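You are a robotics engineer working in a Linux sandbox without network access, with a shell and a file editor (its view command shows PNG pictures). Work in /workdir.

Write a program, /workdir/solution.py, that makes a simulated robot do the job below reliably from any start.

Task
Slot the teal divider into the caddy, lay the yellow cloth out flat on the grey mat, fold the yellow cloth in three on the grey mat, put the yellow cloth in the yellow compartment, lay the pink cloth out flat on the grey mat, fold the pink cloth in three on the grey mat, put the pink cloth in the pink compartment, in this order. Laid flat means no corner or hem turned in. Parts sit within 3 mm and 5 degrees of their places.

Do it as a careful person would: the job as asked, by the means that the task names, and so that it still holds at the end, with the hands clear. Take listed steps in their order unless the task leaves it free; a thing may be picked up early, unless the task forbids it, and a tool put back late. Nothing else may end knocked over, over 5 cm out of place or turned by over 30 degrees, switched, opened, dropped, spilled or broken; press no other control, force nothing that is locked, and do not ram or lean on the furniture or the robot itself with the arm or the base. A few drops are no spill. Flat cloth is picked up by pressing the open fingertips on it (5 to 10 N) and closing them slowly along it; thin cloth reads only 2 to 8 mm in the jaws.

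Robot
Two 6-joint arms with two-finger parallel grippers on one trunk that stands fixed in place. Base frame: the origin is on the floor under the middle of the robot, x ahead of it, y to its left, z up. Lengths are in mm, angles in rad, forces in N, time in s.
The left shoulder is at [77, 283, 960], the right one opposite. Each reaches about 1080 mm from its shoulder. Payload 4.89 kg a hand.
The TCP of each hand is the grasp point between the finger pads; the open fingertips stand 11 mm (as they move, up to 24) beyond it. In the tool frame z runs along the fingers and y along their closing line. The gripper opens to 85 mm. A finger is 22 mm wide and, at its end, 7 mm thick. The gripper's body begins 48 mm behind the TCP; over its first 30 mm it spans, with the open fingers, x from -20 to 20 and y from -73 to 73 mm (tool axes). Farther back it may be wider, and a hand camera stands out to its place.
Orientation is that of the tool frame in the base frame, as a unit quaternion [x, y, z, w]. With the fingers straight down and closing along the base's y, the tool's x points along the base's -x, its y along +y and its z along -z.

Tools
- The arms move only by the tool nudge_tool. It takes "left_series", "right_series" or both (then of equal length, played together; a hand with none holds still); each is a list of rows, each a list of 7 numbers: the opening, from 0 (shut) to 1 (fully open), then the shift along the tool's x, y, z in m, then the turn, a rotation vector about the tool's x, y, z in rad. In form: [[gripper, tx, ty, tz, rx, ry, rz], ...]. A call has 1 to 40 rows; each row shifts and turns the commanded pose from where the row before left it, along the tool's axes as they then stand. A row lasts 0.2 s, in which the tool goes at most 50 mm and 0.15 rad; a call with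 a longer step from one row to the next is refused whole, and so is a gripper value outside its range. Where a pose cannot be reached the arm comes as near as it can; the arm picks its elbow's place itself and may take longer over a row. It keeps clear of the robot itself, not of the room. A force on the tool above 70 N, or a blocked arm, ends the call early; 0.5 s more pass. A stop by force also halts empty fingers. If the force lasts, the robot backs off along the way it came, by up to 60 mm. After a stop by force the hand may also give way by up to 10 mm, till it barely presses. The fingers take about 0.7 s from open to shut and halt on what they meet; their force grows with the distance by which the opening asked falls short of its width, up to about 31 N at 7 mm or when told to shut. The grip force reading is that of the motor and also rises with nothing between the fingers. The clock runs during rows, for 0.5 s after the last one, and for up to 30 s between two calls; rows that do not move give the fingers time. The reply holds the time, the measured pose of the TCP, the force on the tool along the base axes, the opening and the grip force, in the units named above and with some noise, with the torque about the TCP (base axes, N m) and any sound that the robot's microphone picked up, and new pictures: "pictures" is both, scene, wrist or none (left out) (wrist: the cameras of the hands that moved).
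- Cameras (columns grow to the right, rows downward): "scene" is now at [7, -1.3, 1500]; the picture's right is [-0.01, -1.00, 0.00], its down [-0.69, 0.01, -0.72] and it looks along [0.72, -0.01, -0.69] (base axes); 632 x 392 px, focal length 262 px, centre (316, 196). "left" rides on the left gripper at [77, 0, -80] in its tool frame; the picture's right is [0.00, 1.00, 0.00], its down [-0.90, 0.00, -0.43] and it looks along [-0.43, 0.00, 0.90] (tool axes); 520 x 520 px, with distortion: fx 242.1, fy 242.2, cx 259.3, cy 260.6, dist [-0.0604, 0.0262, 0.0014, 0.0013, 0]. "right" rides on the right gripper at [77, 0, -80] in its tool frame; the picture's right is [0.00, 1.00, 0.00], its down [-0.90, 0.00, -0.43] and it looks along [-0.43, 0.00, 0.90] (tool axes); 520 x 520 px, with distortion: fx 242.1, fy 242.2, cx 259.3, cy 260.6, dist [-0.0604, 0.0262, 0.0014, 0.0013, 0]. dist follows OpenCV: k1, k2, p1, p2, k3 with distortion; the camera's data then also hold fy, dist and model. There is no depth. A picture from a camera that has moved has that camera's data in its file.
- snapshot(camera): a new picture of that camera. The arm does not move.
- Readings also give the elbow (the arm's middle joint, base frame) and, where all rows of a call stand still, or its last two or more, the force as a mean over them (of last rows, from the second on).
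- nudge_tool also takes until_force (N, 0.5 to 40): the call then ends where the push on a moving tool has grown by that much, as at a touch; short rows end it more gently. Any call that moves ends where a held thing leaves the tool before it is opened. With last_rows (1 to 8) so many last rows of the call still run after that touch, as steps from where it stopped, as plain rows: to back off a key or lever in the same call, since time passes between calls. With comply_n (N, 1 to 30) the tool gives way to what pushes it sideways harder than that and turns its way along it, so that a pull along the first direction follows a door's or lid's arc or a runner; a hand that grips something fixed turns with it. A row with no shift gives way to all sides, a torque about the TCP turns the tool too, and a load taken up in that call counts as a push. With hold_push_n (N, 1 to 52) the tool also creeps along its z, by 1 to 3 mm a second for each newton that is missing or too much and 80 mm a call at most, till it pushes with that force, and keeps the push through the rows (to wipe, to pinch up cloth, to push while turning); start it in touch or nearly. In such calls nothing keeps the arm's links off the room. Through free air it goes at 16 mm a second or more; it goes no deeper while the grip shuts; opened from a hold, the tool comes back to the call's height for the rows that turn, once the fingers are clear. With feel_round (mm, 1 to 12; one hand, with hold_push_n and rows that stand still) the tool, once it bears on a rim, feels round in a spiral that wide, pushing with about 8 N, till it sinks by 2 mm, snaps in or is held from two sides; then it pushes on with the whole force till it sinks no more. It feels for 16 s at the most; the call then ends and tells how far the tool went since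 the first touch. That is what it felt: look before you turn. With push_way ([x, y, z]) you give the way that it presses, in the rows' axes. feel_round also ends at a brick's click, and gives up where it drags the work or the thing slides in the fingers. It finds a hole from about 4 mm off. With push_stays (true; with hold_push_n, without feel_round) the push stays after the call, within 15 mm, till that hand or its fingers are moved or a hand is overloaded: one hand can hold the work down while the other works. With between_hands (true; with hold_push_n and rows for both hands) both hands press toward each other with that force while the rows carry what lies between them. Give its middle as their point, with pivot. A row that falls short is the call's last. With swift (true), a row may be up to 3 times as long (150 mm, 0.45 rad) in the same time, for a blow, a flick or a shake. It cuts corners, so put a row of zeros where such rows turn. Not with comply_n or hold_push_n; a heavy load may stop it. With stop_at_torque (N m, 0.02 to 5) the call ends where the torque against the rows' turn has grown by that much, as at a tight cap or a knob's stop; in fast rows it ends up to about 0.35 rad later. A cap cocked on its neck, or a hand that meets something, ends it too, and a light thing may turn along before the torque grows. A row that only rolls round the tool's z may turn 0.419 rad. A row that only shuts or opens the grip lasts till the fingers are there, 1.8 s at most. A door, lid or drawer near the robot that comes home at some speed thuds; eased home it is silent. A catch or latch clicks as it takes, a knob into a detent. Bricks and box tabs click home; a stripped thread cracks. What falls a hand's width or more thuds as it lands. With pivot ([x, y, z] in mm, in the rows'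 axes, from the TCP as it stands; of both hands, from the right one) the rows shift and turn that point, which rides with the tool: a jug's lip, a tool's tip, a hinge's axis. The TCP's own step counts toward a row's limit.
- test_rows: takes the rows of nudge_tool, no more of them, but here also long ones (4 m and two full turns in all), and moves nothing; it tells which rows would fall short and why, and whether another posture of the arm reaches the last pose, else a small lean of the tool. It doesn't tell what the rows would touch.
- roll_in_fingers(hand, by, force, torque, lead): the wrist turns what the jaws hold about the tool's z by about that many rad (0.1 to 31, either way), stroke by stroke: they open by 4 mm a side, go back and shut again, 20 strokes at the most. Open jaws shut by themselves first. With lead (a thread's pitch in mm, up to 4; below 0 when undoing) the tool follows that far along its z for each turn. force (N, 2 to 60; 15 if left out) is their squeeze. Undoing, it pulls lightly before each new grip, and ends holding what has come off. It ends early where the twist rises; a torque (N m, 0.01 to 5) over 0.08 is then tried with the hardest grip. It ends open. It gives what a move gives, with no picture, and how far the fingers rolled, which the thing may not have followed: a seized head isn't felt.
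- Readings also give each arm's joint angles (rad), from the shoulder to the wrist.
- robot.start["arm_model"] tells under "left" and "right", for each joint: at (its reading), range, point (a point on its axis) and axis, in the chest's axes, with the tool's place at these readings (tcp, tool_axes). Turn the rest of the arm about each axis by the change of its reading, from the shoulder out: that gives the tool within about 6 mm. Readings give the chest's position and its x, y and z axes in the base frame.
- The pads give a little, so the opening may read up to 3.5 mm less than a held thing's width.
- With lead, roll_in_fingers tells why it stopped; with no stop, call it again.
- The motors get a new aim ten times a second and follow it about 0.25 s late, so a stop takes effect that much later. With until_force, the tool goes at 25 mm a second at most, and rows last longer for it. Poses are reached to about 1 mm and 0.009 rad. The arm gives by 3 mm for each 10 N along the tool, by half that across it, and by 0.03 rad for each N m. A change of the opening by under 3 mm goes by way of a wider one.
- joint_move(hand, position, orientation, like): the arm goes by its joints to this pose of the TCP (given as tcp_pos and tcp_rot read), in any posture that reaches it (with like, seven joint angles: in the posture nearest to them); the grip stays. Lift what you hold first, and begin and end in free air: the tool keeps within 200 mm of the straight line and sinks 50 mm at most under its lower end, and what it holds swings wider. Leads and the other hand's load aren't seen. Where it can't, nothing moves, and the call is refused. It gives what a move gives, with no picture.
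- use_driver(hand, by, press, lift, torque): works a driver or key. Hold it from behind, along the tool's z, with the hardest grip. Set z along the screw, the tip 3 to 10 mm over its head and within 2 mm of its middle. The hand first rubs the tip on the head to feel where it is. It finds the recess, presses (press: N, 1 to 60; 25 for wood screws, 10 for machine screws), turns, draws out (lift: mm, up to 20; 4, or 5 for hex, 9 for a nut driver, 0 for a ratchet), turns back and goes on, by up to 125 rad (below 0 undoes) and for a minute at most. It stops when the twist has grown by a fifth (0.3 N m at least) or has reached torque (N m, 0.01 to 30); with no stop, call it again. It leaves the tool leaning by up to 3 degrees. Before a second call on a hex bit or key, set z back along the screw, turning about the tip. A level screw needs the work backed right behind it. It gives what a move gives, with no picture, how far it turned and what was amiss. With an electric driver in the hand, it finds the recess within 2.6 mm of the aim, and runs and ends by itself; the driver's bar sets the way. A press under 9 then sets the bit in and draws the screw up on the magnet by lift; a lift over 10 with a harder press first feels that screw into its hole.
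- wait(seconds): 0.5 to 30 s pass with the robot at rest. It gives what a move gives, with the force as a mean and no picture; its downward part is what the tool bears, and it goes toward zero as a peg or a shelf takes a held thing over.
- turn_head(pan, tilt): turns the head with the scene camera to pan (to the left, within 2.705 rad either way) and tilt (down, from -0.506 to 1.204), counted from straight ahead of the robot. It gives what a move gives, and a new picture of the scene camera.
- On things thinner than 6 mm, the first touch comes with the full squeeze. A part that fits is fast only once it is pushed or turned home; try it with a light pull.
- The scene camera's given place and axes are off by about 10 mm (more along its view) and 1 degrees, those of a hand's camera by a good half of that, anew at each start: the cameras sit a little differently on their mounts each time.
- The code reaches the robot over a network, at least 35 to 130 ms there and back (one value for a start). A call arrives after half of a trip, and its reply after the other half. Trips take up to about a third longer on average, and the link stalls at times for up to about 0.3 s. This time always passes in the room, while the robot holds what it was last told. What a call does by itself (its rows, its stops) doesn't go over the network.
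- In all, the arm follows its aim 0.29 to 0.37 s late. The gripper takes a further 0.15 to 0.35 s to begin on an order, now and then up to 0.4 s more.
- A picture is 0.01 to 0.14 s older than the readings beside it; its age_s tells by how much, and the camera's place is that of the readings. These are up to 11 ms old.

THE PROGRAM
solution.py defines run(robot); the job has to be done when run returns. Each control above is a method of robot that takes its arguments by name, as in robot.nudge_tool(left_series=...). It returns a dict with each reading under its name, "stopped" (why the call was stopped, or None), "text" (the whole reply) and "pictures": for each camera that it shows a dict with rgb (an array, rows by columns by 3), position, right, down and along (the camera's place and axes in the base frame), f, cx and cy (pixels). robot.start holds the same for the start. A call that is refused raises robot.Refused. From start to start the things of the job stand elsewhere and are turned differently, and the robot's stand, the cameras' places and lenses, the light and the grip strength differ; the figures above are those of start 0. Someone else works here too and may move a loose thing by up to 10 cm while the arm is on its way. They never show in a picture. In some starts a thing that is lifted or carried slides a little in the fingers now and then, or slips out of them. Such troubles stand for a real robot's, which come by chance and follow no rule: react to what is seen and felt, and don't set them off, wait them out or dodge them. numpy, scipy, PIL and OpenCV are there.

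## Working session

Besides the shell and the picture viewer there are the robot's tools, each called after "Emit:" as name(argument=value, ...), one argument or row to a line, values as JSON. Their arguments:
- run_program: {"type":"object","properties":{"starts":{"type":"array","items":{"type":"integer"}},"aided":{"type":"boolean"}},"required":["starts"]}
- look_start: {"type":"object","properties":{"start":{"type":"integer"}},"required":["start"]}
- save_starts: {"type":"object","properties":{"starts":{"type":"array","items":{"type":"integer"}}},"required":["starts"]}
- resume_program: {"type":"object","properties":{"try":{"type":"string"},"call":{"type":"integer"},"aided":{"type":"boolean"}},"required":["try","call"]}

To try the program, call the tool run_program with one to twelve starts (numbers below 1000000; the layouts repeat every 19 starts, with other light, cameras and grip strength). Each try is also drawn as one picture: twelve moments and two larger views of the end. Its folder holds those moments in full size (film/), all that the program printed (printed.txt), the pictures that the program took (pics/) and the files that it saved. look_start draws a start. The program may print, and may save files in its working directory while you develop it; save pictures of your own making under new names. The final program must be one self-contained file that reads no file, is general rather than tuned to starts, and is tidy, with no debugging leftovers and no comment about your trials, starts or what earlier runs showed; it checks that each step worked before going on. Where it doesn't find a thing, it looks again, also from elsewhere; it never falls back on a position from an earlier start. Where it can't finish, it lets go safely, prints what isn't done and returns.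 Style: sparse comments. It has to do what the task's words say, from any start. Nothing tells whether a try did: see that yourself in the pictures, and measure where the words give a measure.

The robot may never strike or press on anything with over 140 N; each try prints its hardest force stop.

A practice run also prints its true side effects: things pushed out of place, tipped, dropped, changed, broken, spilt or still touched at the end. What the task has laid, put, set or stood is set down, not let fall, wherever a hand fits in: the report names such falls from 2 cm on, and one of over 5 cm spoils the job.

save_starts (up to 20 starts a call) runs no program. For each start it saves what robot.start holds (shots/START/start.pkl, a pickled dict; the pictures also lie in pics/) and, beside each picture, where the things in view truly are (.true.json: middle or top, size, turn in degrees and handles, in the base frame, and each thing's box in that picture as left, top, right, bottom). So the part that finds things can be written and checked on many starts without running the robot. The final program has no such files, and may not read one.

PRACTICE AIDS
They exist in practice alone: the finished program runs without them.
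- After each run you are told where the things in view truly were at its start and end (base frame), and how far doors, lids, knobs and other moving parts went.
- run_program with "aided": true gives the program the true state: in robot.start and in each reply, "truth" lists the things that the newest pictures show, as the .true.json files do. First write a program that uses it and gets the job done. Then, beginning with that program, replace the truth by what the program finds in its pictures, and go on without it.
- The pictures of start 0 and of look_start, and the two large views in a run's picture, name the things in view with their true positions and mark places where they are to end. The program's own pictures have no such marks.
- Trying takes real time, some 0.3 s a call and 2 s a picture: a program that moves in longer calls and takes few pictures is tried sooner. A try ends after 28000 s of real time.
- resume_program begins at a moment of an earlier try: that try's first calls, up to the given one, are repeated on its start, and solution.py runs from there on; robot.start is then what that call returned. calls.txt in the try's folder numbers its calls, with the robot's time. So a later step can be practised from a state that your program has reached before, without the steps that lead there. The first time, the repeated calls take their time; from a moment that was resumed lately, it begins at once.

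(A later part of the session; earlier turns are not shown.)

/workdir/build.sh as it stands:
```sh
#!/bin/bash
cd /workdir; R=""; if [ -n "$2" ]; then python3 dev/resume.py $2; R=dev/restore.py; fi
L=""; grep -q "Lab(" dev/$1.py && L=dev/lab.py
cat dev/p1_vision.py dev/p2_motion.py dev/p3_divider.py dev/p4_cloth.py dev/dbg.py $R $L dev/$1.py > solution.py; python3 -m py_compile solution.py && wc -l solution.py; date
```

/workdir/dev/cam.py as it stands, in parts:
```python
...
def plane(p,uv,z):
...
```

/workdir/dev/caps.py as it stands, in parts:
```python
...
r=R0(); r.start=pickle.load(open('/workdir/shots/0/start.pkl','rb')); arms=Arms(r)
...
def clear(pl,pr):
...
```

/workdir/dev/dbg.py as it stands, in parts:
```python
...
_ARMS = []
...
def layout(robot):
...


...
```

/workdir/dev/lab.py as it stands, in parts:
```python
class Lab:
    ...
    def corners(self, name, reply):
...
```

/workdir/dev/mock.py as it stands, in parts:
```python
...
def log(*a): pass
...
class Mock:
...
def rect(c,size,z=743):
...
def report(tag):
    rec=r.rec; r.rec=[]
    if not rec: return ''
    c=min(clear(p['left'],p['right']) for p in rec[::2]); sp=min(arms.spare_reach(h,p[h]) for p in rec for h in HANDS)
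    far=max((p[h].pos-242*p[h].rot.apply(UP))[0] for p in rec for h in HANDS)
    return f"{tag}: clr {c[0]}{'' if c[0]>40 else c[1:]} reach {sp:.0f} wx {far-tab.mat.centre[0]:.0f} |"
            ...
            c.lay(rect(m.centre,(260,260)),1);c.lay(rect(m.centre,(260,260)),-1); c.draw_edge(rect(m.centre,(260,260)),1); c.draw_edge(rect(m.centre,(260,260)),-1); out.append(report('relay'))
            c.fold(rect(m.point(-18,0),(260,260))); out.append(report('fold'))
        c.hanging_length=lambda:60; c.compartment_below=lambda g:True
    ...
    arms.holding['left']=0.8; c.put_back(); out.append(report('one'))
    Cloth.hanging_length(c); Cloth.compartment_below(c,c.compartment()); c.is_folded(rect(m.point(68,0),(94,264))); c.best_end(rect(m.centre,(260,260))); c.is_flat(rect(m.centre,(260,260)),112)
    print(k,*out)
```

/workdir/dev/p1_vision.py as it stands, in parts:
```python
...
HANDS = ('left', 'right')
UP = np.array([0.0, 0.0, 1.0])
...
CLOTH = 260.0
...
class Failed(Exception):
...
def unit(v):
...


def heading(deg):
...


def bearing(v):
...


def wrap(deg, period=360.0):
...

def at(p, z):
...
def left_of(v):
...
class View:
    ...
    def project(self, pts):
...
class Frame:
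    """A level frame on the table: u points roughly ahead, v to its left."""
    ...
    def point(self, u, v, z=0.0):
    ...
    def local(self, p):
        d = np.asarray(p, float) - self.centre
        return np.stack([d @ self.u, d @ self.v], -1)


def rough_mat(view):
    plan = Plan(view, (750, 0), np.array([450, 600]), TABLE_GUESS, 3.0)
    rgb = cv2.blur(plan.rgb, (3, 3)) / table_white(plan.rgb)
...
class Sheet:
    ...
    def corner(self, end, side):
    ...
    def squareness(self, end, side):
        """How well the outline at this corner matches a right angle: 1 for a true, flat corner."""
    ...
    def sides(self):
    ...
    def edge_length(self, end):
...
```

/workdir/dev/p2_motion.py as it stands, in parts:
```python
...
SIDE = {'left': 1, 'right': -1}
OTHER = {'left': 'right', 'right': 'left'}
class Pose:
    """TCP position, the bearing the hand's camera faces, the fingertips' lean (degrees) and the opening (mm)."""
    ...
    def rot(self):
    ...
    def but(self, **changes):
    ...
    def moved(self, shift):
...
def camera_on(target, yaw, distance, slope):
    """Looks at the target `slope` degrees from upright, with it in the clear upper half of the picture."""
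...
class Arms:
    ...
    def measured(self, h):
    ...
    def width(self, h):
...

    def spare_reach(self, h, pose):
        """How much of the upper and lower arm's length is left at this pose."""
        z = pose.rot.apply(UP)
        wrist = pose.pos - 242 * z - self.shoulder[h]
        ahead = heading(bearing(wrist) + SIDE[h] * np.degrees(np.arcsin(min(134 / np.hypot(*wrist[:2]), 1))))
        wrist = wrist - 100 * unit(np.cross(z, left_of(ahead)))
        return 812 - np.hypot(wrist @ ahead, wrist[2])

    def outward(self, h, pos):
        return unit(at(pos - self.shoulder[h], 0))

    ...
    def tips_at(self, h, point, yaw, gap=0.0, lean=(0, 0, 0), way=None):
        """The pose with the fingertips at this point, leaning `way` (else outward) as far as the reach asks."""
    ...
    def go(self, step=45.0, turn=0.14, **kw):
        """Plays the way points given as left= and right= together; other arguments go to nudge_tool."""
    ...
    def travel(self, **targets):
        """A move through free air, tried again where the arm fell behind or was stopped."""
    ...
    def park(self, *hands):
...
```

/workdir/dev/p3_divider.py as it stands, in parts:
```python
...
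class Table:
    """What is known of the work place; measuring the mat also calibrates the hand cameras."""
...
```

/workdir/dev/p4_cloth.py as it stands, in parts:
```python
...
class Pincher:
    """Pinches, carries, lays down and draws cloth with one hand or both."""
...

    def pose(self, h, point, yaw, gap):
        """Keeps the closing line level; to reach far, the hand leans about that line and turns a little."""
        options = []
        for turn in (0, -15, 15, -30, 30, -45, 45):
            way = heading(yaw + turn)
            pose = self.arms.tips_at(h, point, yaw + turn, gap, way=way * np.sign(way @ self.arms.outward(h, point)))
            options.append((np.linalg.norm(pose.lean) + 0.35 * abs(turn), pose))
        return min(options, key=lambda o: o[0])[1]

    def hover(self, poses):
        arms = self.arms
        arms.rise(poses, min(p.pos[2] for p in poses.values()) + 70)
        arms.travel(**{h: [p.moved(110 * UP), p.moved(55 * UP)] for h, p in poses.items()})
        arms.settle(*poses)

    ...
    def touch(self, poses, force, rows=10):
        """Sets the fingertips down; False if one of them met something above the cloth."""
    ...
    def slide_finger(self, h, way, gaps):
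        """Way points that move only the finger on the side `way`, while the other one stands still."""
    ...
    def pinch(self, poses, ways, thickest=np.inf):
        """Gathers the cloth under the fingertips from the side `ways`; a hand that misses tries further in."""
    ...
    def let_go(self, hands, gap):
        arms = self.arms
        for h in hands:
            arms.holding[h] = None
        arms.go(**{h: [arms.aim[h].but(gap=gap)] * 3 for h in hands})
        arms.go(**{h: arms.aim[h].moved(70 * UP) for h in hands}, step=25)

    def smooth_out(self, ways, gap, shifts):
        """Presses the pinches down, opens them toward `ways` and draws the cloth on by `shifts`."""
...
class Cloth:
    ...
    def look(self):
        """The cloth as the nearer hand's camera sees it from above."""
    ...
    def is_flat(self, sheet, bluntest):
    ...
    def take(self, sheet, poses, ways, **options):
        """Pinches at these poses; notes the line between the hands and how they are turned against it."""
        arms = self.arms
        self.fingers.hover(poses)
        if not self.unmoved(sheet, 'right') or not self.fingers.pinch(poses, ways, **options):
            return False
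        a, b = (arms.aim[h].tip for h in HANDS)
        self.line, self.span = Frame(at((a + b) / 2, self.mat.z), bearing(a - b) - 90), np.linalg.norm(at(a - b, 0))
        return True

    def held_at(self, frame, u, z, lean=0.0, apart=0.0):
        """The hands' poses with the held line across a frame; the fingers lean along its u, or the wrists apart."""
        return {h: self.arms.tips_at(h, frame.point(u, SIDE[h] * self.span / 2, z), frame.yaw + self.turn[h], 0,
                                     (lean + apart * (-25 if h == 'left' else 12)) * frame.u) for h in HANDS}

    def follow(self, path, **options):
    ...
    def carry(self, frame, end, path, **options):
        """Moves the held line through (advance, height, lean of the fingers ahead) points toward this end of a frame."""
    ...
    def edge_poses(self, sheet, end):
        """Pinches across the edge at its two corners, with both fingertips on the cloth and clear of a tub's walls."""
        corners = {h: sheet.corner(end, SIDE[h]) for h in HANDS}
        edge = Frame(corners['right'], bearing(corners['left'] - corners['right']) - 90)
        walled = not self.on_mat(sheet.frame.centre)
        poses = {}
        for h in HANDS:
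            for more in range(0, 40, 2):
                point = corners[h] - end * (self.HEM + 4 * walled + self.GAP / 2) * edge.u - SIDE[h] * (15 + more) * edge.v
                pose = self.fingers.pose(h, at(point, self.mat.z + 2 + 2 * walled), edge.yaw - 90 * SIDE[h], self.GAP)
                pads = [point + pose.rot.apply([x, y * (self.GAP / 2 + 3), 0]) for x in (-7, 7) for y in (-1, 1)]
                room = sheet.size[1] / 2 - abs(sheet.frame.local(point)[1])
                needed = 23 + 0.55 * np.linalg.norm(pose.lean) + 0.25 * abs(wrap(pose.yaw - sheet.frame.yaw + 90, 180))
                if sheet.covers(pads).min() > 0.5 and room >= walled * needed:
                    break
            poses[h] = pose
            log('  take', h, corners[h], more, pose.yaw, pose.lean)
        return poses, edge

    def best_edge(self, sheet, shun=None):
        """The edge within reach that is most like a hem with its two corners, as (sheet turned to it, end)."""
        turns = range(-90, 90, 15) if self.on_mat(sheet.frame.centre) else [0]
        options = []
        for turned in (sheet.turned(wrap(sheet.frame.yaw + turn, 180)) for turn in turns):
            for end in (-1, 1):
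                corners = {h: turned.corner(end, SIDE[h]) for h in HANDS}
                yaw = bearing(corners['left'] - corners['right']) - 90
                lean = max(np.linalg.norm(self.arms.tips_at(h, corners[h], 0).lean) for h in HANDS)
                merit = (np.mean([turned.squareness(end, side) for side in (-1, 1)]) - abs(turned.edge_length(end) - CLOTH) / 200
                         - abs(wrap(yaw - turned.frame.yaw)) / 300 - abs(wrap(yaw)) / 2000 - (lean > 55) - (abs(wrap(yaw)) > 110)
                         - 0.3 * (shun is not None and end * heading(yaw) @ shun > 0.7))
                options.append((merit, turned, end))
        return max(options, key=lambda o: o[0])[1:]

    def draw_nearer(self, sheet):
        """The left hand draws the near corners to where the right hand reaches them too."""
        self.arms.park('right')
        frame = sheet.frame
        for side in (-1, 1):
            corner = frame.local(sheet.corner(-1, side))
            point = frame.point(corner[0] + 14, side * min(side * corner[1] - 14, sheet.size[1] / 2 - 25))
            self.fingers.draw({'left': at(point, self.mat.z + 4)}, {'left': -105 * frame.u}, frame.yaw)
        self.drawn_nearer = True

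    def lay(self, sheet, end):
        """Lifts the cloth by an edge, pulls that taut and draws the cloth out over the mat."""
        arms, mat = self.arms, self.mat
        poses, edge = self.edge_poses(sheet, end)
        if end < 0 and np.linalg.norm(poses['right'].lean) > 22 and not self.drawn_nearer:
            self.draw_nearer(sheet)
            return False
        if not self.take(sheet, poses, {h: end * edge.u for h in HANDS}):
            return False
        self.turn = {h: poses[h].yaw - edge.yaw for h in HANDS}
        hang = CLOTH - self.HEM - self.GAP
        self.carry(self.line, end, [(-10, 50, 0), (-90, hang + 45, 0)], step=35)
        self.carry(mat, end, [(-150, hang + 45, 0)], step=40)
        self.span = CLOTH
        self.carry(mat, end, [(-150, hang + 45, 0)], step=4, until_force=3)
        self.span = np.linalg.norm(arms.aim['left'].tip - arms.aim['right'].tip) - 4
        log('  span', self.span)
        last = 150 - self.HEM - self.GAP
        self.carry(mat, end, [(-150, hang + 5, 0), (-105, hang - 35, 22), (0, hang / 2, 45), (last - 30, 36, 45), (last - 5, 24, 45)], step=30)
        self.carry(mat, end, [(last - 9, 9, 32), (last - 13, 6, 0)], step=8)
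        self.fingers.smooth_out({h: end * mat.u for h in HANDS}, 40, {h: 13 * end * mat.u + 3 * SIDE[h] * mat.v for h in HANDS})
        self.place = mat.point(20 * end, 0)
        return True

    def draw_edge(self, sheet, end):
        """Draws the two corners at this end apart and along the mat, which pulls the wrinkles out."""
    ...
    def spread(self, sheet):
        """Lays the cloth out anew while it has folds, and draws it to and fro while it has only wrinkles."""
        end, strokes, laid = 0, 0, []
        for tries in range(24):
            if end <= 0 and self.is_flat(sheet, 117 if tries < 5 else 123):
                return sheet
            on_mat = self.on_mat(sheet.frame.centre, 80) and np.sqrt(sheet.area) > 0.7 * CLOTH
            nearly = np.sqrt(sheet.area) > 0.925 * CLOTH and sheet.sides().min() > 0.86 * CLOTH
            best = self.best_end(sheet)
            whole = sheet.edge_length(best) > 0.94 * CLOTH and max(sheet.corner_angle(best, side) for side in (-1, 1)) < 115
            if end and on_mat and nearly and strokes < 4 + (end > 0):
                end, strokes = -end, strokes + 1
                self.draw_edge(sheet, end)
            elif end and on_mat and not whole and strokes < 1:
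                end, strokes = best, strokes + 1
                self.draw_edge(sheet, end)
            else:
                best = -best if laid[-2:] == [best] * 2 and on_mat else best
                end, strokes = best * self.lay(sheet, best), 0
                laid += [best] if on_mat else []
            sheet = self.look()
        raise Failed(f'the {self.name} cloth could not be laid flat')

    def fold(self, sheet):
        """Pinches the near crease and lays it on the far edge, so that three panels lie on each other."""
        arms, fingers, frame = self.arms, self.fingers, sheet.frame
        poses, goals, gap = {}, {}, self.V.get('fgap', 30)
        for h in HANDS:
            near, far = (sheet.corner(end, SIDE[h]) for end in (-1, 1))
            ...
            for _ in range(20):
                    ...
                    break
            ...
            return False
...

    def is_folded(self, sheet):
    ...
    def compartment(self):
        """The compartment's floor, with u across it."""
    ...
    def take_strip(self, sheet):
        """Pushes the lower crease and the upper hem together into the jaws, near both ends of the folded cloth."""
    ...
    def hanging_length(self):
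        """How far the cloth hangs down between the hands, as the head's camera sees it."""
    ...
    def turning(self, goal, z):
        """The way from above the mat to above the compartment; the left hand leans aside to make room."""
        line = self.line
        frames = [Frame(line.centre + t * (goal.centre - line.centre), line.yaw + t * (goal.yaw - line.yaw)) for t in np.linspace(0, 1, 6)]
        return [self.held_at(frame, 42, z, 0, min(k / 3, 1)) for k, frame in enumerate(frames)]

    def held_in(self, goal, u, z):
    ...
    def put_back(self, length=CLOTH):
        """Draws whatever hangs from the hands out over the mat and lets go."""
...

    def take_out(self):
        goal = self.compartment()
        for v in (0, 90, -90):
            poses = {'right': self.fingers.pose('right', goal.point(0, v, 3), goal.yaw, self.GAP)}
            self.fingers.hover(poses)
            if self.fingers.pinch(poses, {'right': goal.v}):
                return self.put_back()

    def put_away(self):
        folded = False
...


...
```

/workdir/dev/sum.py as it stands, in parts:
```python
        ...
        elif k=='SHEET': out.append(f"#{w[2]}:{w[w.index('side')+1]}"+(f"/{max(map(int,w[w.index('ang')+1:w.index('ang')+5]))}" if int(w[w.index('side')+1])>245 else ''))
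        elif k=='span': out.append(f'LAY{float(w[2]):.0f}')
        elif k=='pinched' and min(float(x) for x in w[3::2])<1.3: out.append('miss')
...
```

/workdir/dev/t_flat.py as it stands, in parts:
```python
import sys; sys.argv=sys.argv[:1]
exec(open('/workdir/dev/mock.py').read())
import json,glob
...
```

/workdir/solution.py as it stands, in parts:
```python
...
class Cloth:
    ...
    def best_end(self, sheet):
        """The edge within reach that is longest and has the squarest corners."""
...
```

View /workdir/v/a.png

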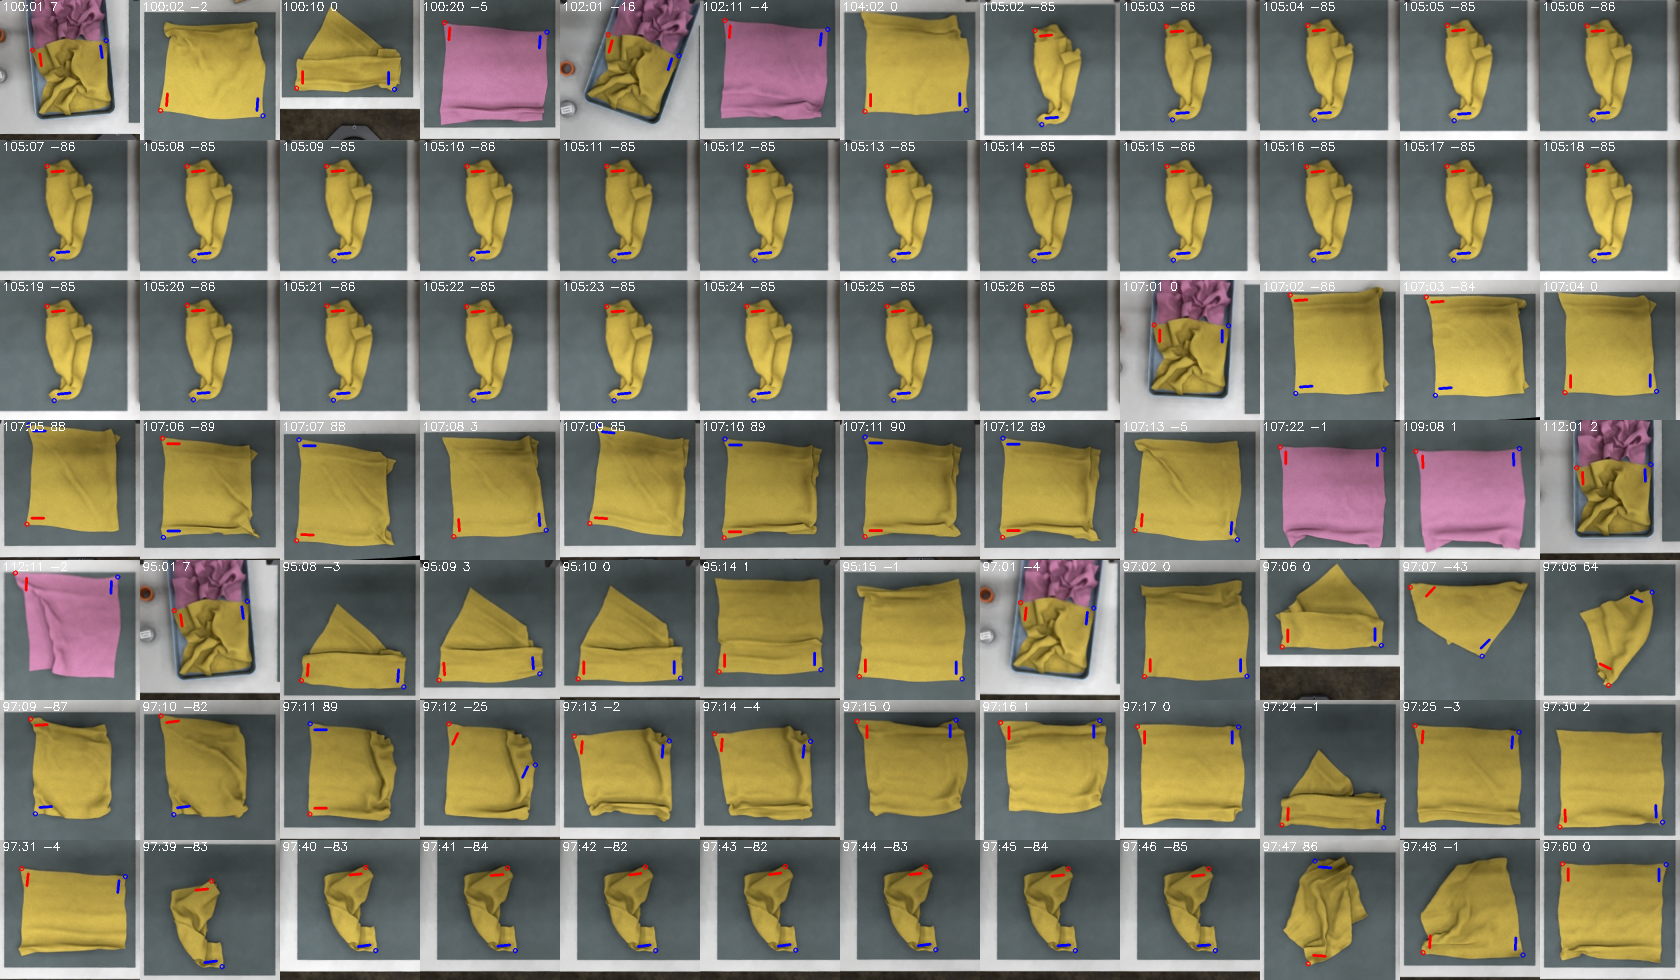

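```bash
cd /workdir; python3 - <<'EOF'
p=open('dev/p1_vision.py').read()
p=p.replace('''        return np.stack([d @ self.u, d @ self.v], -1)
''','''        return np.stack([d @ self.u, d @ self.v], -1)

    def toward(self, other, t):
        return Frame(self.centre + t * (other.centre - self.centre), self.yaw + t * (other.yaw - self.yaw))
''')
open('dev/p1_vision.py','w').write(p)
p=open('dev/p4_cloth.py').read()
def rep(a,b):
    global p
    assert p.count(a)==1,(p.count(a),a)
    p=p.replace(a,b)
rep('''    def hover(self, poses):
        arms = self.arms
''','''    def crowded(self, poses):
        wrists = [p.pos - 150 * p.rot.apply(UP) for p in poses.values()]
        log('  apart', np.linalg.norm(wrists[0] - wrists[-1]))
        return len(wrists) == 2 and np.linalg.norm(wrists[0] - wrists[1]) < 135

    def hover(self, poses):
        arms = self.arms
''')
rep("bearing(a - b) - 90), np.linalg","wrap(bearing(a - b) - 90)), np.linalg")
rep("edge = Frame(corners['right'], bearing(corners['left'] - corners['right']) - 90)","edge = Frame(corners['right'], wrap(bearing(corners['left'] - corners['right']) - 90))")
a=p.index('    def best_edge'); b=p.index('    def draw_nearer')
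p=p[:a]+'''    def best_edge(self, sheet, shun):
        """The edge within reach that is most like a hem with its two corners, as (sheet turned to it, end)."""
        turns = range(-135, 136, 15) if self.on_mat(sheet.frame.centre) else [0]
        options = []
        for turned in (sheet.turned(sheet.frame.yaw + turn) for turn in turns):
            for end in (-1, 1):
                a, b = (turned.corner(end, SIDE[h]) for h in HANDS)
                yaw = wrap(bearing(a - b) - 90)
                askew = abs(yaw - bearing(a + b))  # of the edge to the robot, as the arms must not cross
                lean = max(np.linalg.norm(self.arms.tips_at(h, corner, 0).lean) for h, corner in zip(HANDS, (a, b)))
                merit = (np.mean([turned.squareness(end, side) for side in (-1, 1)]) - abs(turned.edge_length(end) - CLOTH) / 200
                         - abs(yaw - turned.frame.yaw) / 300 - askew / 2000 - 0.3 * (end * heading(yaw) @ shun > 0.7))
                options.append((merit - (lean > 55) - (askew > 92), turned, end))
        return max(options, key=lambda o: o[0])[1:]

'''+p[b:]
rep('''        if end < 0 and np.linalg.norm(poses['right'].lean) > 22 and not self.drawn_nearer:
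            self.draw_nearer(sheet)
            return False
''','''        leans = {h: np.linalg.norm(poses[h].lean) for h in HANDS}
        if end < 0 and leans['right'] > 22 and not self.on_mat(sheet.frame.centre) and not self.drawn_nearer:
            self.draw_nearer(sheet)
            return False
        if self.fingers.crowded(poses):
            h = min(HANDS, key=leans.get)
            self.string_out(h, poses[h], end * edge.u)
            return False
''')
rep('''        self.carry(mat, end, [(-150, hang + 45, 0)], step=40)
''','''        shares = np.linspace(0, 1, 2 + int(abs(self.line.yaw - mat.yaw) / 15))[1:]
        self.follow([self.held_at(self.line.toward(mat, t), -end * (90 + 60 * t), hang + 45) for t in shares], step=40)
''')
rep('''    def lay(self, sheet, end):
''','''    def string_out(self, h, pose, way):
        """Picks the cloth up with one hand and draws it out on the mat; False if the pinch fails."""
        self.arms.park(OTHER[h])
        self.fingers.hover({h: pose})
        if not self.fingers.pinch({h: pose}, {h: way}):
            return False
        log('NOTE string')
        self.put_back()
        return True

    def lay(self, sheet, end):
''')
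a=p.index('        end, strokes, laid = 0, 0, []'); b=p.index("            sheet = self.look()\n        raise Failed(f'the {self.name} cloth could not be laid flat')")
p=p[:a]+'''        end, strokes, shun = 0, 0, np.zeros(3)
        for tries in range(40):
            if end <= 0 and self.is_flat(sheet, 117 if tries < 5 else 123):
                return sheet
            on_mat = self.on_mat(sheet.frame.centre, 80)
            nearly = on_mat and np.sqrt(sheet.area) > 0.925 * CLOTH and sheet.sides().min() > 0.86 * CLOTH
            if end and nearly and strokes < 4 + (end > 0):
                end, strokes = -end, strokes + 1
                self.draw_edge(sheet, end)
            else:
                turned, best = self.best_edge(sheet, shun)
                end, strokes = best * self.lay(turned, best), 0
                shun = on_mat * best * (self.mat if end else turned.frame).u
'''+p[b:]
rep('''        line = self.line
        frames = [Frame(line.centre + t * (goal.centre - line.centre), line.yaw + t * (goal.yaw - line.yaw)) for t in np.linspace(0, 1, 6)]
        return [self.held_at(frame, 42, z, 0, min(k / 3, 1)) for k, frame in enumerate(frames)]
''','''        return [self.held_at(self.line.toward(goal, k / 5), 42, z, 0, min(k / 3, 1)) for k in range(6)]
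''')
rep('''        arms.holding[h] = None
        arms.go(**{h: self.fingers.slide_finger(h, -goal.u, [7, 14, 14, 14])})
        pose = arms.aim[h]
        arms.go(**{h: [arms.tips_at(h, pose.tip - 12 * goal.u + z * UP, pose.yaw, 14, pose.lean) for z in (30, 90)]}, step=12)
''','''        arms.holding[h], gap = None, arms.width(h) + 11.5
        arms.go(**{h: self.fingers.slide_finger(h, -goal.u, [gap - 7, gap, gap, gap])})
        pose = arms.aim[h]
        arms.go(**{h: [arms.tips_at(h, pose.tip - 12 * goal.u + z * UP, pose.yaw, gap, pose.lean) for z in (30, 90)]}, step=12)
''')
a=p.index('    def take_out(self):'); b=p.index('    def put_away')
p=p[:a]+'''    def take_out(self):
        goal = self.compartment()
        for v in (-90, 0, 90):
            if self.string_out('right', self.fingers.pose('right', goal.point(0, v, 3), goal.yaw, self.GAP), goal.v):
                return

'''+p[b:]
rep("self.V.get('fgap', 30)","self.V.get('fgap', 36)")
rep("log('  span', self.span)","log('  span', self.span, edge.yaw, end)")
open('dev/p4_cloth.py','w').write(p)
p=open('dev/mock.py').read()
rep("            c.fold(rect(","""            for tn in (-90,90):
                for e in (-1,1):
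                    s=rect(m.centre,(260,260)).turned(tn); mid=s.corner(e,1)+s.corner(e,-1)
                    if abs(tn-bearing(mid))<92:
                        arms.travel(right=camera_on(m.centre,0,370,5),left=Pose(m.point(-60,330,220),-90)); r.rec=[]; c.lay(s,e); out.append(report(f'side{tn},{e}'))
            c.fold(rect(""")
rep("c.best_end(rect(m.centre,(260,260)))","c.best_edge(rect(m.centre,(260,260)),0*UP); c.lay(rect(m.centre,(130,130)),1); out.append(report('lump'))")
open('dev/mock.py','w').write(p)
p=open('dev/sum.py').read()
rep("out.append(f'LAY{float(w[2]):.0f}')","out.append(f'LAY{float(w[2]):.0f}'+(f'@{float(w[3]):.0f}' if w[3:] and abs(float(w[3]))>20 else ''))")
open('dev/sum.py','w').write(p)
EOF
: > dev/e0.py; ./build.sh e0; python3 dev/mock.py 0 2 4 12 15 17
python3 - <<'EOF'
import glob,re,numpy as np
for f in sorted(glob.glob('/workdir/runs/031_start*/log.txt')):
    L=[l for l in open(f) if ' take ' in l]; out=[]
    for a,b in zip(L[::2],L[1::2]):
        A,B=[[float(x) for x in re.findall(r'-?\d+\.?\d*',l)] for l in (a,b)]
        if A[3]>745: out.append(round(np.hypot(A[1]-B[1],A[2]-B[2])-30-A[4]-B[4]+174*(np.sin(np.radians(B[7]))-np.sin(np.radians(A[7])))))
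    print(f.split('/')[3],out)
EOF
```

```text
1637 solution.py
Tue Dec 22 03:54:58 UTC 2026
0 lay: clr 43 reach 8 wx 128 | store: clr 77 reach 6 wx 123 | lay: clr 395 reach 144 wx 39 | relay: clr 145 reach 4 wx 147 | side-90,1: clr -19('w2', 'w3') reach 9 wx 128 | side90,1: clr -7('w3', 'w2') reach 8 wx 128 | fold: clr 141 reach 10 wx 157 | store: clr 77 reach 8 wx 148 | back: clr 77 reach 11 wx 117 | one: clr 79 reach 16 wx 47 | lump: clr 315 reach 11 wx 47 |
2 lay: clr 55 reach -13 wx 128 | store: clr 77 reach -9 wx 123 | lay: clr 68 reach -2 wx 161 | relay: clr 145 reach -18 wx 161 | side-90,-1: clr 8('w2', 'w3') reach 2 wx 161 | side-90,1: clr 32('w1', 'w3') reach -15 wx 128 | side90,1: clr 8('w3', 'w2') reach -13 wx 128 | fold: clr 141 reach 9 wx 184 | store: clr 77 reach 7 wx 166 | back: clr 77 reach 9 wx 117 | one: clr 79 reach 10 wx 18 | lump: clr 224 reach 10 wx 37 |
4 lay: clr 54 reach 81 wx 128 | store: clr 61 reach 8 wx 123 | lay: clr 55 reach 17 wx 205 | relay: clr 145 reach 36 wx 205 | side-90,1: clr 44 reach 12 wx 128 | side90,1: clr 28('w2', 'w2') reach 105 wx 128 | fold: clr 141 reach 10 wx 283 | store: clr 77 reach 8 wx 273 | back: clr 77 reach 50 wx 117 | one: clr 79 reach 11 wx 127 | lump: clr 244 reach 11 wx 127 |
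12 lay: clr 31('w2', 'w2') reach 9 wx 128 | store: clr 67 reach 43 wx 122 | lay: clr 395 reach 174 wx 71 | relay: clr 145 reach 10 wx 191 | side-90,1: clr 23('w2', 'w2') reach 20 wx 128 | side90,1: clr -6('w3', 'w2') reach 9 wx 128 | fold: clr 141 reach 8 wx 219 | store: clr 77 reach 3 wx 201 | back: clr 77 reach 43 wx 117 | one: clr 79 reach 9 wx 116 | lump: clr 367 reach 9 wx 116 |
15 lay: clr 47 reach 9 wx 128 | store: clr 67 reach 85 wx 123 | lay: clr 392 reach 258 wx 35 | relay: clr 145 reach 11 wx 205 | side-90,1: clr 24('w2', 'w2') reach 48 wx 128 | side90,1: clr 29('w3', 'w2') reach 11 wx 128 | fold: clr 141 reach 10 wx 260 | store: clr 71 reach 9 wx 242 | back: clr 77 reach 85 wx 117 | one: clr 79 reach 9 wx 150 | lump: clr 360 reach 9 wx 150 |
17 lay: clr 45 reach 9 wx 128 | store: clr 77 reach 14 wx 123 | lay: clr 395 reach 146 wx 38 | relay: clr 145 reach 4 wx 147 | side-90,1: clr -7('w2', 'w3') reach 8 wx 128 | side90,1: clr -19('w3', 'w2') reach 8 wx 128 | fold: clr 141 reach 8 wx 157 | store: clr 77 reach 10 wx 148 | back: clr 77 reach 19 wx 117 | one: clr 79 reach 9 wx 67 | lump: clr 360 reach 9 wx 68 |
031_start100 [150, 189]
031_start102 [177, 188, 151]
031_start104 [138, 189]
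031_start105 [168]
031_start107 [196, 205, 176]
031_start109 [140, 138]
031_start110 [163, 197, 131]
031_start112 [174, 209, 180]
031_start113 [137, 166]
031_start95 [178, 194, 142]
031_start97 [138]
031_start98 [192, 213, 142]
```

```bash
cd /workdir; python3 - <<'EOF'
p=open('dev/p4_cloth.py').read()
def rep(a,b):
    global p
    assert p.count(a)==1,(p.count(a),a)
    p=p.replace(a,b)
rep('''    def pose(self, h, point, yaw, gap):''','''    def pose(self, h, point, yaw, gap, lean=(0, 0, 0)):''')
rep('''pose = self.arms.tips_at(h, point, yaw + turn, gap, way=way * np.sign(way @ self.arms.outward(h, point)))''',
    '''pose = self.arms.tips_at(h, point, yaw + turn, gap, lean, way * np.sign(way @ self.arms.outward(h, point)))''')
rep('''    def held_at(self, frame''','''    def splay(self, h, frame):
        """The lean that keeps the nearer wrist back where one hand works behind the other."""
        inward = -SIDE[h] * frame.v
        return 40 * max(inward[0] - 0.3, 0) * inward

    def held_at(self, frame''')
rep('''(lean + apart * (-25 if h == 'left' else 12)) * frame.u) for h in HANDS}''',
    '''(lean + apart * (-25 if h == 'left' else 12)) * frame.u + (1 - apart) * self.splay(h, frame))
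                for h in HANDS}''')
rep('''edge.yaw - 90 * SIDE[h], self.GAP)''','''edge.yaw - 90 * SIDE[h], self.GAP,
                                         (not walled) * self.splay(h, edge))''')
rep("np.linalg.norm(wrists[0] - wrists[1]) < 135","np.linalg.norm(wrists[0] - wrists[1]) < 128")
open('dev/p4_cloth.py','w').write(p)
p=open('dev/mock.py').read()
rep("c=min(clear(p['left'],p['right']) for p in rec[::2])","c=min((*clear(p['left'],p['right']),2*i,len(rec)) for i,p in enumerate(rec[::2]))")
open('dev/mock.py','w').write(p)
EOF
./build.sh e0; python3 dev/mock.py 0 2 4 12 15 17 | sed 's/|/\n/g' | grep "side\|^[0-9]"; sed -n 1,30p dev/caps.py
```

```text
1644 solution.py
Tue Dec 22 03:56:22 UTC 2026
0 lay: clr 43 reach 8 wx 128 
 side-90,1: clr 41 reach 9 wx 128 
 side90,1: clr 79 reach 8 wx 128 
2 lay: clr 55 reach -13 wx 128 
 side-90,-1: clr 66 reach 2 wx 161 
 side-90,1: clr 60 reach -15 wx 128 
 side90,1: clr 59 reach -13 wx 128 
4 lay: clr 54 reach 81 wx 128 
 side-90,1: clr 88 reach 12 wx 128 
 side90,1: clr 80 reach 105 wx 128 
12 lay: clr 31('w2', 'w2', 66, 128) reach 9 wx 128 
 side-90,1: clr 62 reach 20 wx 128 
 side90,1: clr 66 reach 9 wx 128 
15 lay: clr 47 reach 9 wx 128 
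 side-90,1: clr 63 reach 58 wx 128 
 side90,1: clr 116 reach 11 wx 128 
17 lay: clr 45 reach 9 wx 128 
 side-90,1: clr 60 reach 8 wx 128 
 side90,1: clr 49 reach 8 wx 128 
exec(open('/workdir/dev/off.py').read())
import pickle
class R0: pass
r=R0(); r.start=pickle.load(open('/workdir/shots/0/start.pkl','rb')); arms=Arms(r)
def links(h,pose):
    z=pose.rot.apply(UP); S=arms.shoulder[h]; W=pose.pos-242*z; w=W-S
    ahead=heading(bearing(w)+SIDE[h]*np.degrees(np.arcsin(134/np.hypot(*w[:2])))); inw=-SIDE[h]*left_of(ahead)
    a5=unit(np.cross(z,left_of(ahead))); p5=W-100*a5; p4=p5-127*inw
    d=np.array([(p4-S)@ahead,(p4-S)[2]]); L=min(np.linalg.norm(d),816.9)
    ang=np.arctan2(d[1],d[0])+np.arccos((425**2+L*L-392**2)/(2*425*L))
    e=S+425*(np.cos(ang)*ahead+np.sin(ang)*UP); y=pose.rot.apply([0,1,0]); hw=12+pose.gap*0.35
    return {'upper':(S+138*inw,e+138*inw,50),'elbow':(e+150*inw,e-10*inw,58),'fore':(e+7*inw,p4,39),'w1':(p4-15*inw,p5,42),'w2':(p5-30*a5,W,42),
        'w3':(W-30*z,pose.pos-100*z,42),'grip':(pose.pos-65*z-(hw+15)*y,pose.pos-65*z+(hw+15)*y,24),'cam':(pose.pos+pose.rot.apply([40,0,-100]),pose.pos+pose.rot.apply([77,0,-95]),24),'fing':(pose.pos-50*z,pose.tip-10*z,16)}
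T=np.linspace(0,1,14)[:,None]
def clear(pl,pr):
    A,B=links('left',pl),links('right',pr); best=(1e9,)
    for n,(a,b,ra) in A.items():
        P=a+(b-a)*T
        for m,(c,d,rb) in B.items():
            t=np.clip((P-c)@(d-c)/((d-c)@(d-c)),0,1)[:,None]
            best=min(best,(round(float(np.linalg.norm(P-c-t*(d-c),axis=1).min()-ra-rb)),n,m))
    return best
if __name__=='__main__':
    s=r.start
    print(links('left',arms.aim['left'])['fore'],s['left_elbow'])
    # the carry of run 018
    for mat in ((660,-25),(660,25),(610,-75),(710,-75)):
        for t in (0,.25,.5,.75,1):
            f=Frame((mat[0],mat[1]-390*t,742),90*t)
            P={h:arms.tips_at(h,f.point(0,SIDE[h]*75,90),f.yaw) for h in HANDS}
```

```bash
cd /workdir; python3 - <<'EOF'
def rep(a,b):
    global p
    assert p.count(a)==1,(p.count(a),a)
    p=p.replace(a,b)
p=open('dev/p2_motion.py').read()
a=p.index('    def spare_reach'); b=p.index('    def outward')
p=p[:a]+'''    def wrist(self, h, pose):
        """The places of the last two wrist joints, and the level direction of the arm's plane."""
        z = pose.rot.apply(UP)
        last = pose.pos - 242 * z
        out = last - self.shoulder[h]
        ahead = heading(bearing(out) + SIDE[h] * np.degrees(np.arcsin(min(134 / np.hypot(*out[:2]), 1))))
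        return last, last - 100 * unit(np.cross(z, left_of(ahead))), ahead

    def spare_reach(self, h, pose):
        """How much of the upper and lower arm's length is left at this pose."""
        _, joint, ahead = self.wrist(h, pose)
        out = joint - self.shoulder[h]
        return 812 - np.hypot(out @ ahead, out[2])

    def crowded(self, poses):
        """Whether the two hands or wrists would come too close at these poses."""
        links = []
        for h in HANDS:
            last, joint, _ = self.wrist(h, poses[h])
            links.append(np.r_[np.linspace(poses[h].pos, last, 10)[3:], np.linspace(last, joint, 5)])
        log('  apart', np.linalg.norm(links[0][:, None] - links[1], axis=-1).min())
        return np.linalg.norm(links[0][:, None] - links[1], axis=-1).min() < 114

'''+p[b:]
open('dev/p2_motion.py','w').write(p)
p=open('dev/p4_cloth.py').read()
a=p.index('    def crowded'); b=p.index('    def hover')
p=p[:a]+p[b:]
rep("self.fingers.crowded(poses)","arms.crowded(poses)")
open('dev/p4_cloth.py','w').write(p)
EOF
cat > dev/e23.py <<'EOF'

def jaws(arms, tag):
    ims = []
    for h in HANDS:
        v = arms.look(h)
        x, y = v.project(arms.measured(h).tip).astype(int)
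        ims.append(cv2.resize(np.clip(v.rgb[y - 60:y + 40, x - 50:x + 50] * 215, 0, 255).astype(np.uint8), None, fx=2, fy=2, interpolation=cv2.INTER_CUBIC))
    _J[0] += 1
    cv2.imwrite('jaw%02d_%s_%.0f_%.0f.png' % (_J[0], tag, *map(arms.width, HANDS)), np.vstack(ims)[..., ::-1])


_J = [0, 0]
REMEDIES = ['ease', 'regather', 'rock', 'press', 'rise', 'shift']


def remedy(self, hands, thickest):
    arms = self.arms
    if thickest > 50:
        return
    jaws(arms, 'shut')
    log('NOTE S', *[arms.width(h) for h in HANDS], 'F', *[arms.now[h + '_grip_force'] for h in HANDS])
    if max(map(arms.width, hands)) > thickest:
        arms.go(**{h: [arms.aim[h].moved(0.01 * k * UP) for k in range(6)] for h in hands})
    _J[1] += 1
    for k in range(4):
        hands = [h for h in hands if arms.width(h) > thickest]
        if not hands:
            break
        name = REMEDIES[(_J[1] + k) % 6]
        before = [arms.width(h) for h in hands]
        A = {h: arms.aim[h] for h in hands}
        U = {h: heading(A[h].yaw + 90) for h in hands}
        seq = lambda h, gs, p=None: [(p or arms.aim[h]).but(gap=g).moved(0.01 * i * UP) for i, g in enumerate(gs)]
        if name == 'ease':
            arms.go(**{h: seq(h, [arms.width(h) + 6] * 3 + [0] * 4) for h in hands}, hold_push_n=9)
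        elif name == 'press':
            arms.go(**{h: seq(h, [arms.width(h) + 7] * 6 + [0] * 4) for h in hands}, hold_push_n=22)
        elif name == 'regather':
            arms.go(**{h: self.slide_finger(h, -U[h], [12, 18, 24, 30, 30]) for h in hands}, hold_push_n=9)
            arms.go(**{h: self.slide_finger(h, -U[h], [20, 10, 0, 0, 0, 0]) for h in hands}, hold_push_n=9)
        elif name == 'rock':
            T = {h: arms.tips_at(h, A[h].tip + 2 * UP, A[h].yaw, 0, A[h].lean - 25 * U[h]) for h in hands}
            arms.go(**{h: seq(h, [arms.width(h) + 6] * 3) + [T[h].but(gap=arms.width(h) + 6)] + seq(h, [0] * 5, T[h]) + [A[h]] for h in hands})
        elif name == 'rise':
            arms.go(**{h: seq(h, [arms.width(h) + 6] * 3) + seq(h, [arms.width(h) + 6] * 2 + [0] * 5, A[h].moved(7 * UP)) for h in hands})
        elif name == 'shift':
            arms.go(**{h: seq(h, [20] * 3) + [A[h].but(gap=20).moved(30 * UP)] for h in hands}, step=10)
            P = {h: A[h].but(gap=32).moved(3 * UP - 8 * U[h] + 10 * SIDE[h] * left_of(U[h])) for h in hands}
            arms.go(**{h: [P[h].moved(25 * UP)] * 3 for h in hands})
            self.touch(P, 9)
            arms.go(**{h: self.slide_finger(h, -U[h], [*range(28, 0, -4), 0, 0, 0]) for h in hands}, hold_push_n=9)
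        log('NOTE', name, *before, '>', *[arms.width(h) for h in hands])
        jaws(arms, name)


def jam_bench(arms, table, k):
    Pincher.squeeze_again = remedy
    _J[1] = k
    c, folded, n = Cloth(table, 'yellow'), 0, k
    while arms.now['time_s'] < 720:
        try:
            sheet = c.look()
            if not (folded and c.is_folded(sheet)):
                folded = 3 * c.fold(c.spread(sheet))
                continue
            folded, n = folded - 1, n + 1
            Cloth.V = dict(gap=(40, 36, 32)[n % 3])
            log('NOTE gap', Cloth.V['gap'])
            if c.take_strip(sheet):
                c.span += 2
                c.carry(c.line, 1, [(6, 26, 0), (36, 60, 0), (42, 190, 0)], step=15)
                length = c.hanging_length()
                log('  hanging', length, c.drop)
                log('NOTE W', *[arms.width(h) for h in HANDS], '\n CADDY')
                if length > 130:
                    jaws(arms, 'open')
                c.put_back(CLOTH if length > 130 else CLOTH / 3)
        except Slipped:
            c.put_back()


def spread_bench(arms, table, k):
    c, rng = Cloth(table, 'yellow'), np.random.default_rng(k)
    places = [(115, 115), (0, 0), (-115, 0), (60, -60), (-115, -115), (0, 110)]
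    first = True
    while arms.now['time_s'] < 600:
        try:
            sheet = c.look()
            if first:
                first = False
                c.string_out('left', c.fingers.pose('left', at(sheet.frame.point(*rng.uniform(-50, 50, 2)), c.mat.z + 4), -90, 30), c.mat.u)
                continue
            sheet = c.spread(sheet)
            log('CADDY FLAT at', arms.now['time_s'])
            k += 1
            if arms.now['time_s'] < 600:
                c.string_out('right', c.fingers.pose('right', at(sheet.frame.point(*places[k % 6]), c.mat.z + 2), 90, 36), c.mat.u)
        except Slipped:
            c.put_back()


def run(robot):
    arms = Arms(robot); _ARMS.append(arms)
    k = layout(robot)
    table = Table(arms)
    table.caddy, table.yellow_side = Frame(table.mat.point(5, -325, 3), 0), 1
    look = Cloth.look

    def capped(self):
        if arms.now['time_s'] > 850:
            raise Failed('time')
        return look(self)
    Cloth.look = capped
    try:
        (jam_bench if k in (0, 1, 2, 5, 12, 13, 14, 17, 18) else spread_bench)(arms, table, k)
    except Failed as e:
        log('FAILED', e)
EOF
./build.sh e23; python3 dev/mock.py 0 12 | sed 's/|/\n/g' | grep -c clr; python3 - <<'EOF'
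import re
src=open('/workdir/dev/mock.py').read()
src=src[:src.index("if __name__=='__main__':\n  for")]
import sys; sys.argv=['x']
exec(src)
r=Mock(); arms=Arms(r); tab=Table.__new__(Table); tab.arms=arms; tab.mat=Frame((710,-25,741),0)
c=Cloth(tab,'yellow'); arms.park(*HANDS)
Arms.width=lambda s,h:9.0
for k in (0,3):
    _J[1]=k; Pincher.squeeze_again=remedy
    print(c.take_strip(rect(tab.mat.point(68,0),(94,264)))); print(report('x'))
EOF
```

```text
1771 solution.py
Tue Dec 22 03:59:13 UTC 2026
22
True
x: clr 77 reach 56 wx 140 |
True
x: clr 77 reach 160 wx 26 |
```

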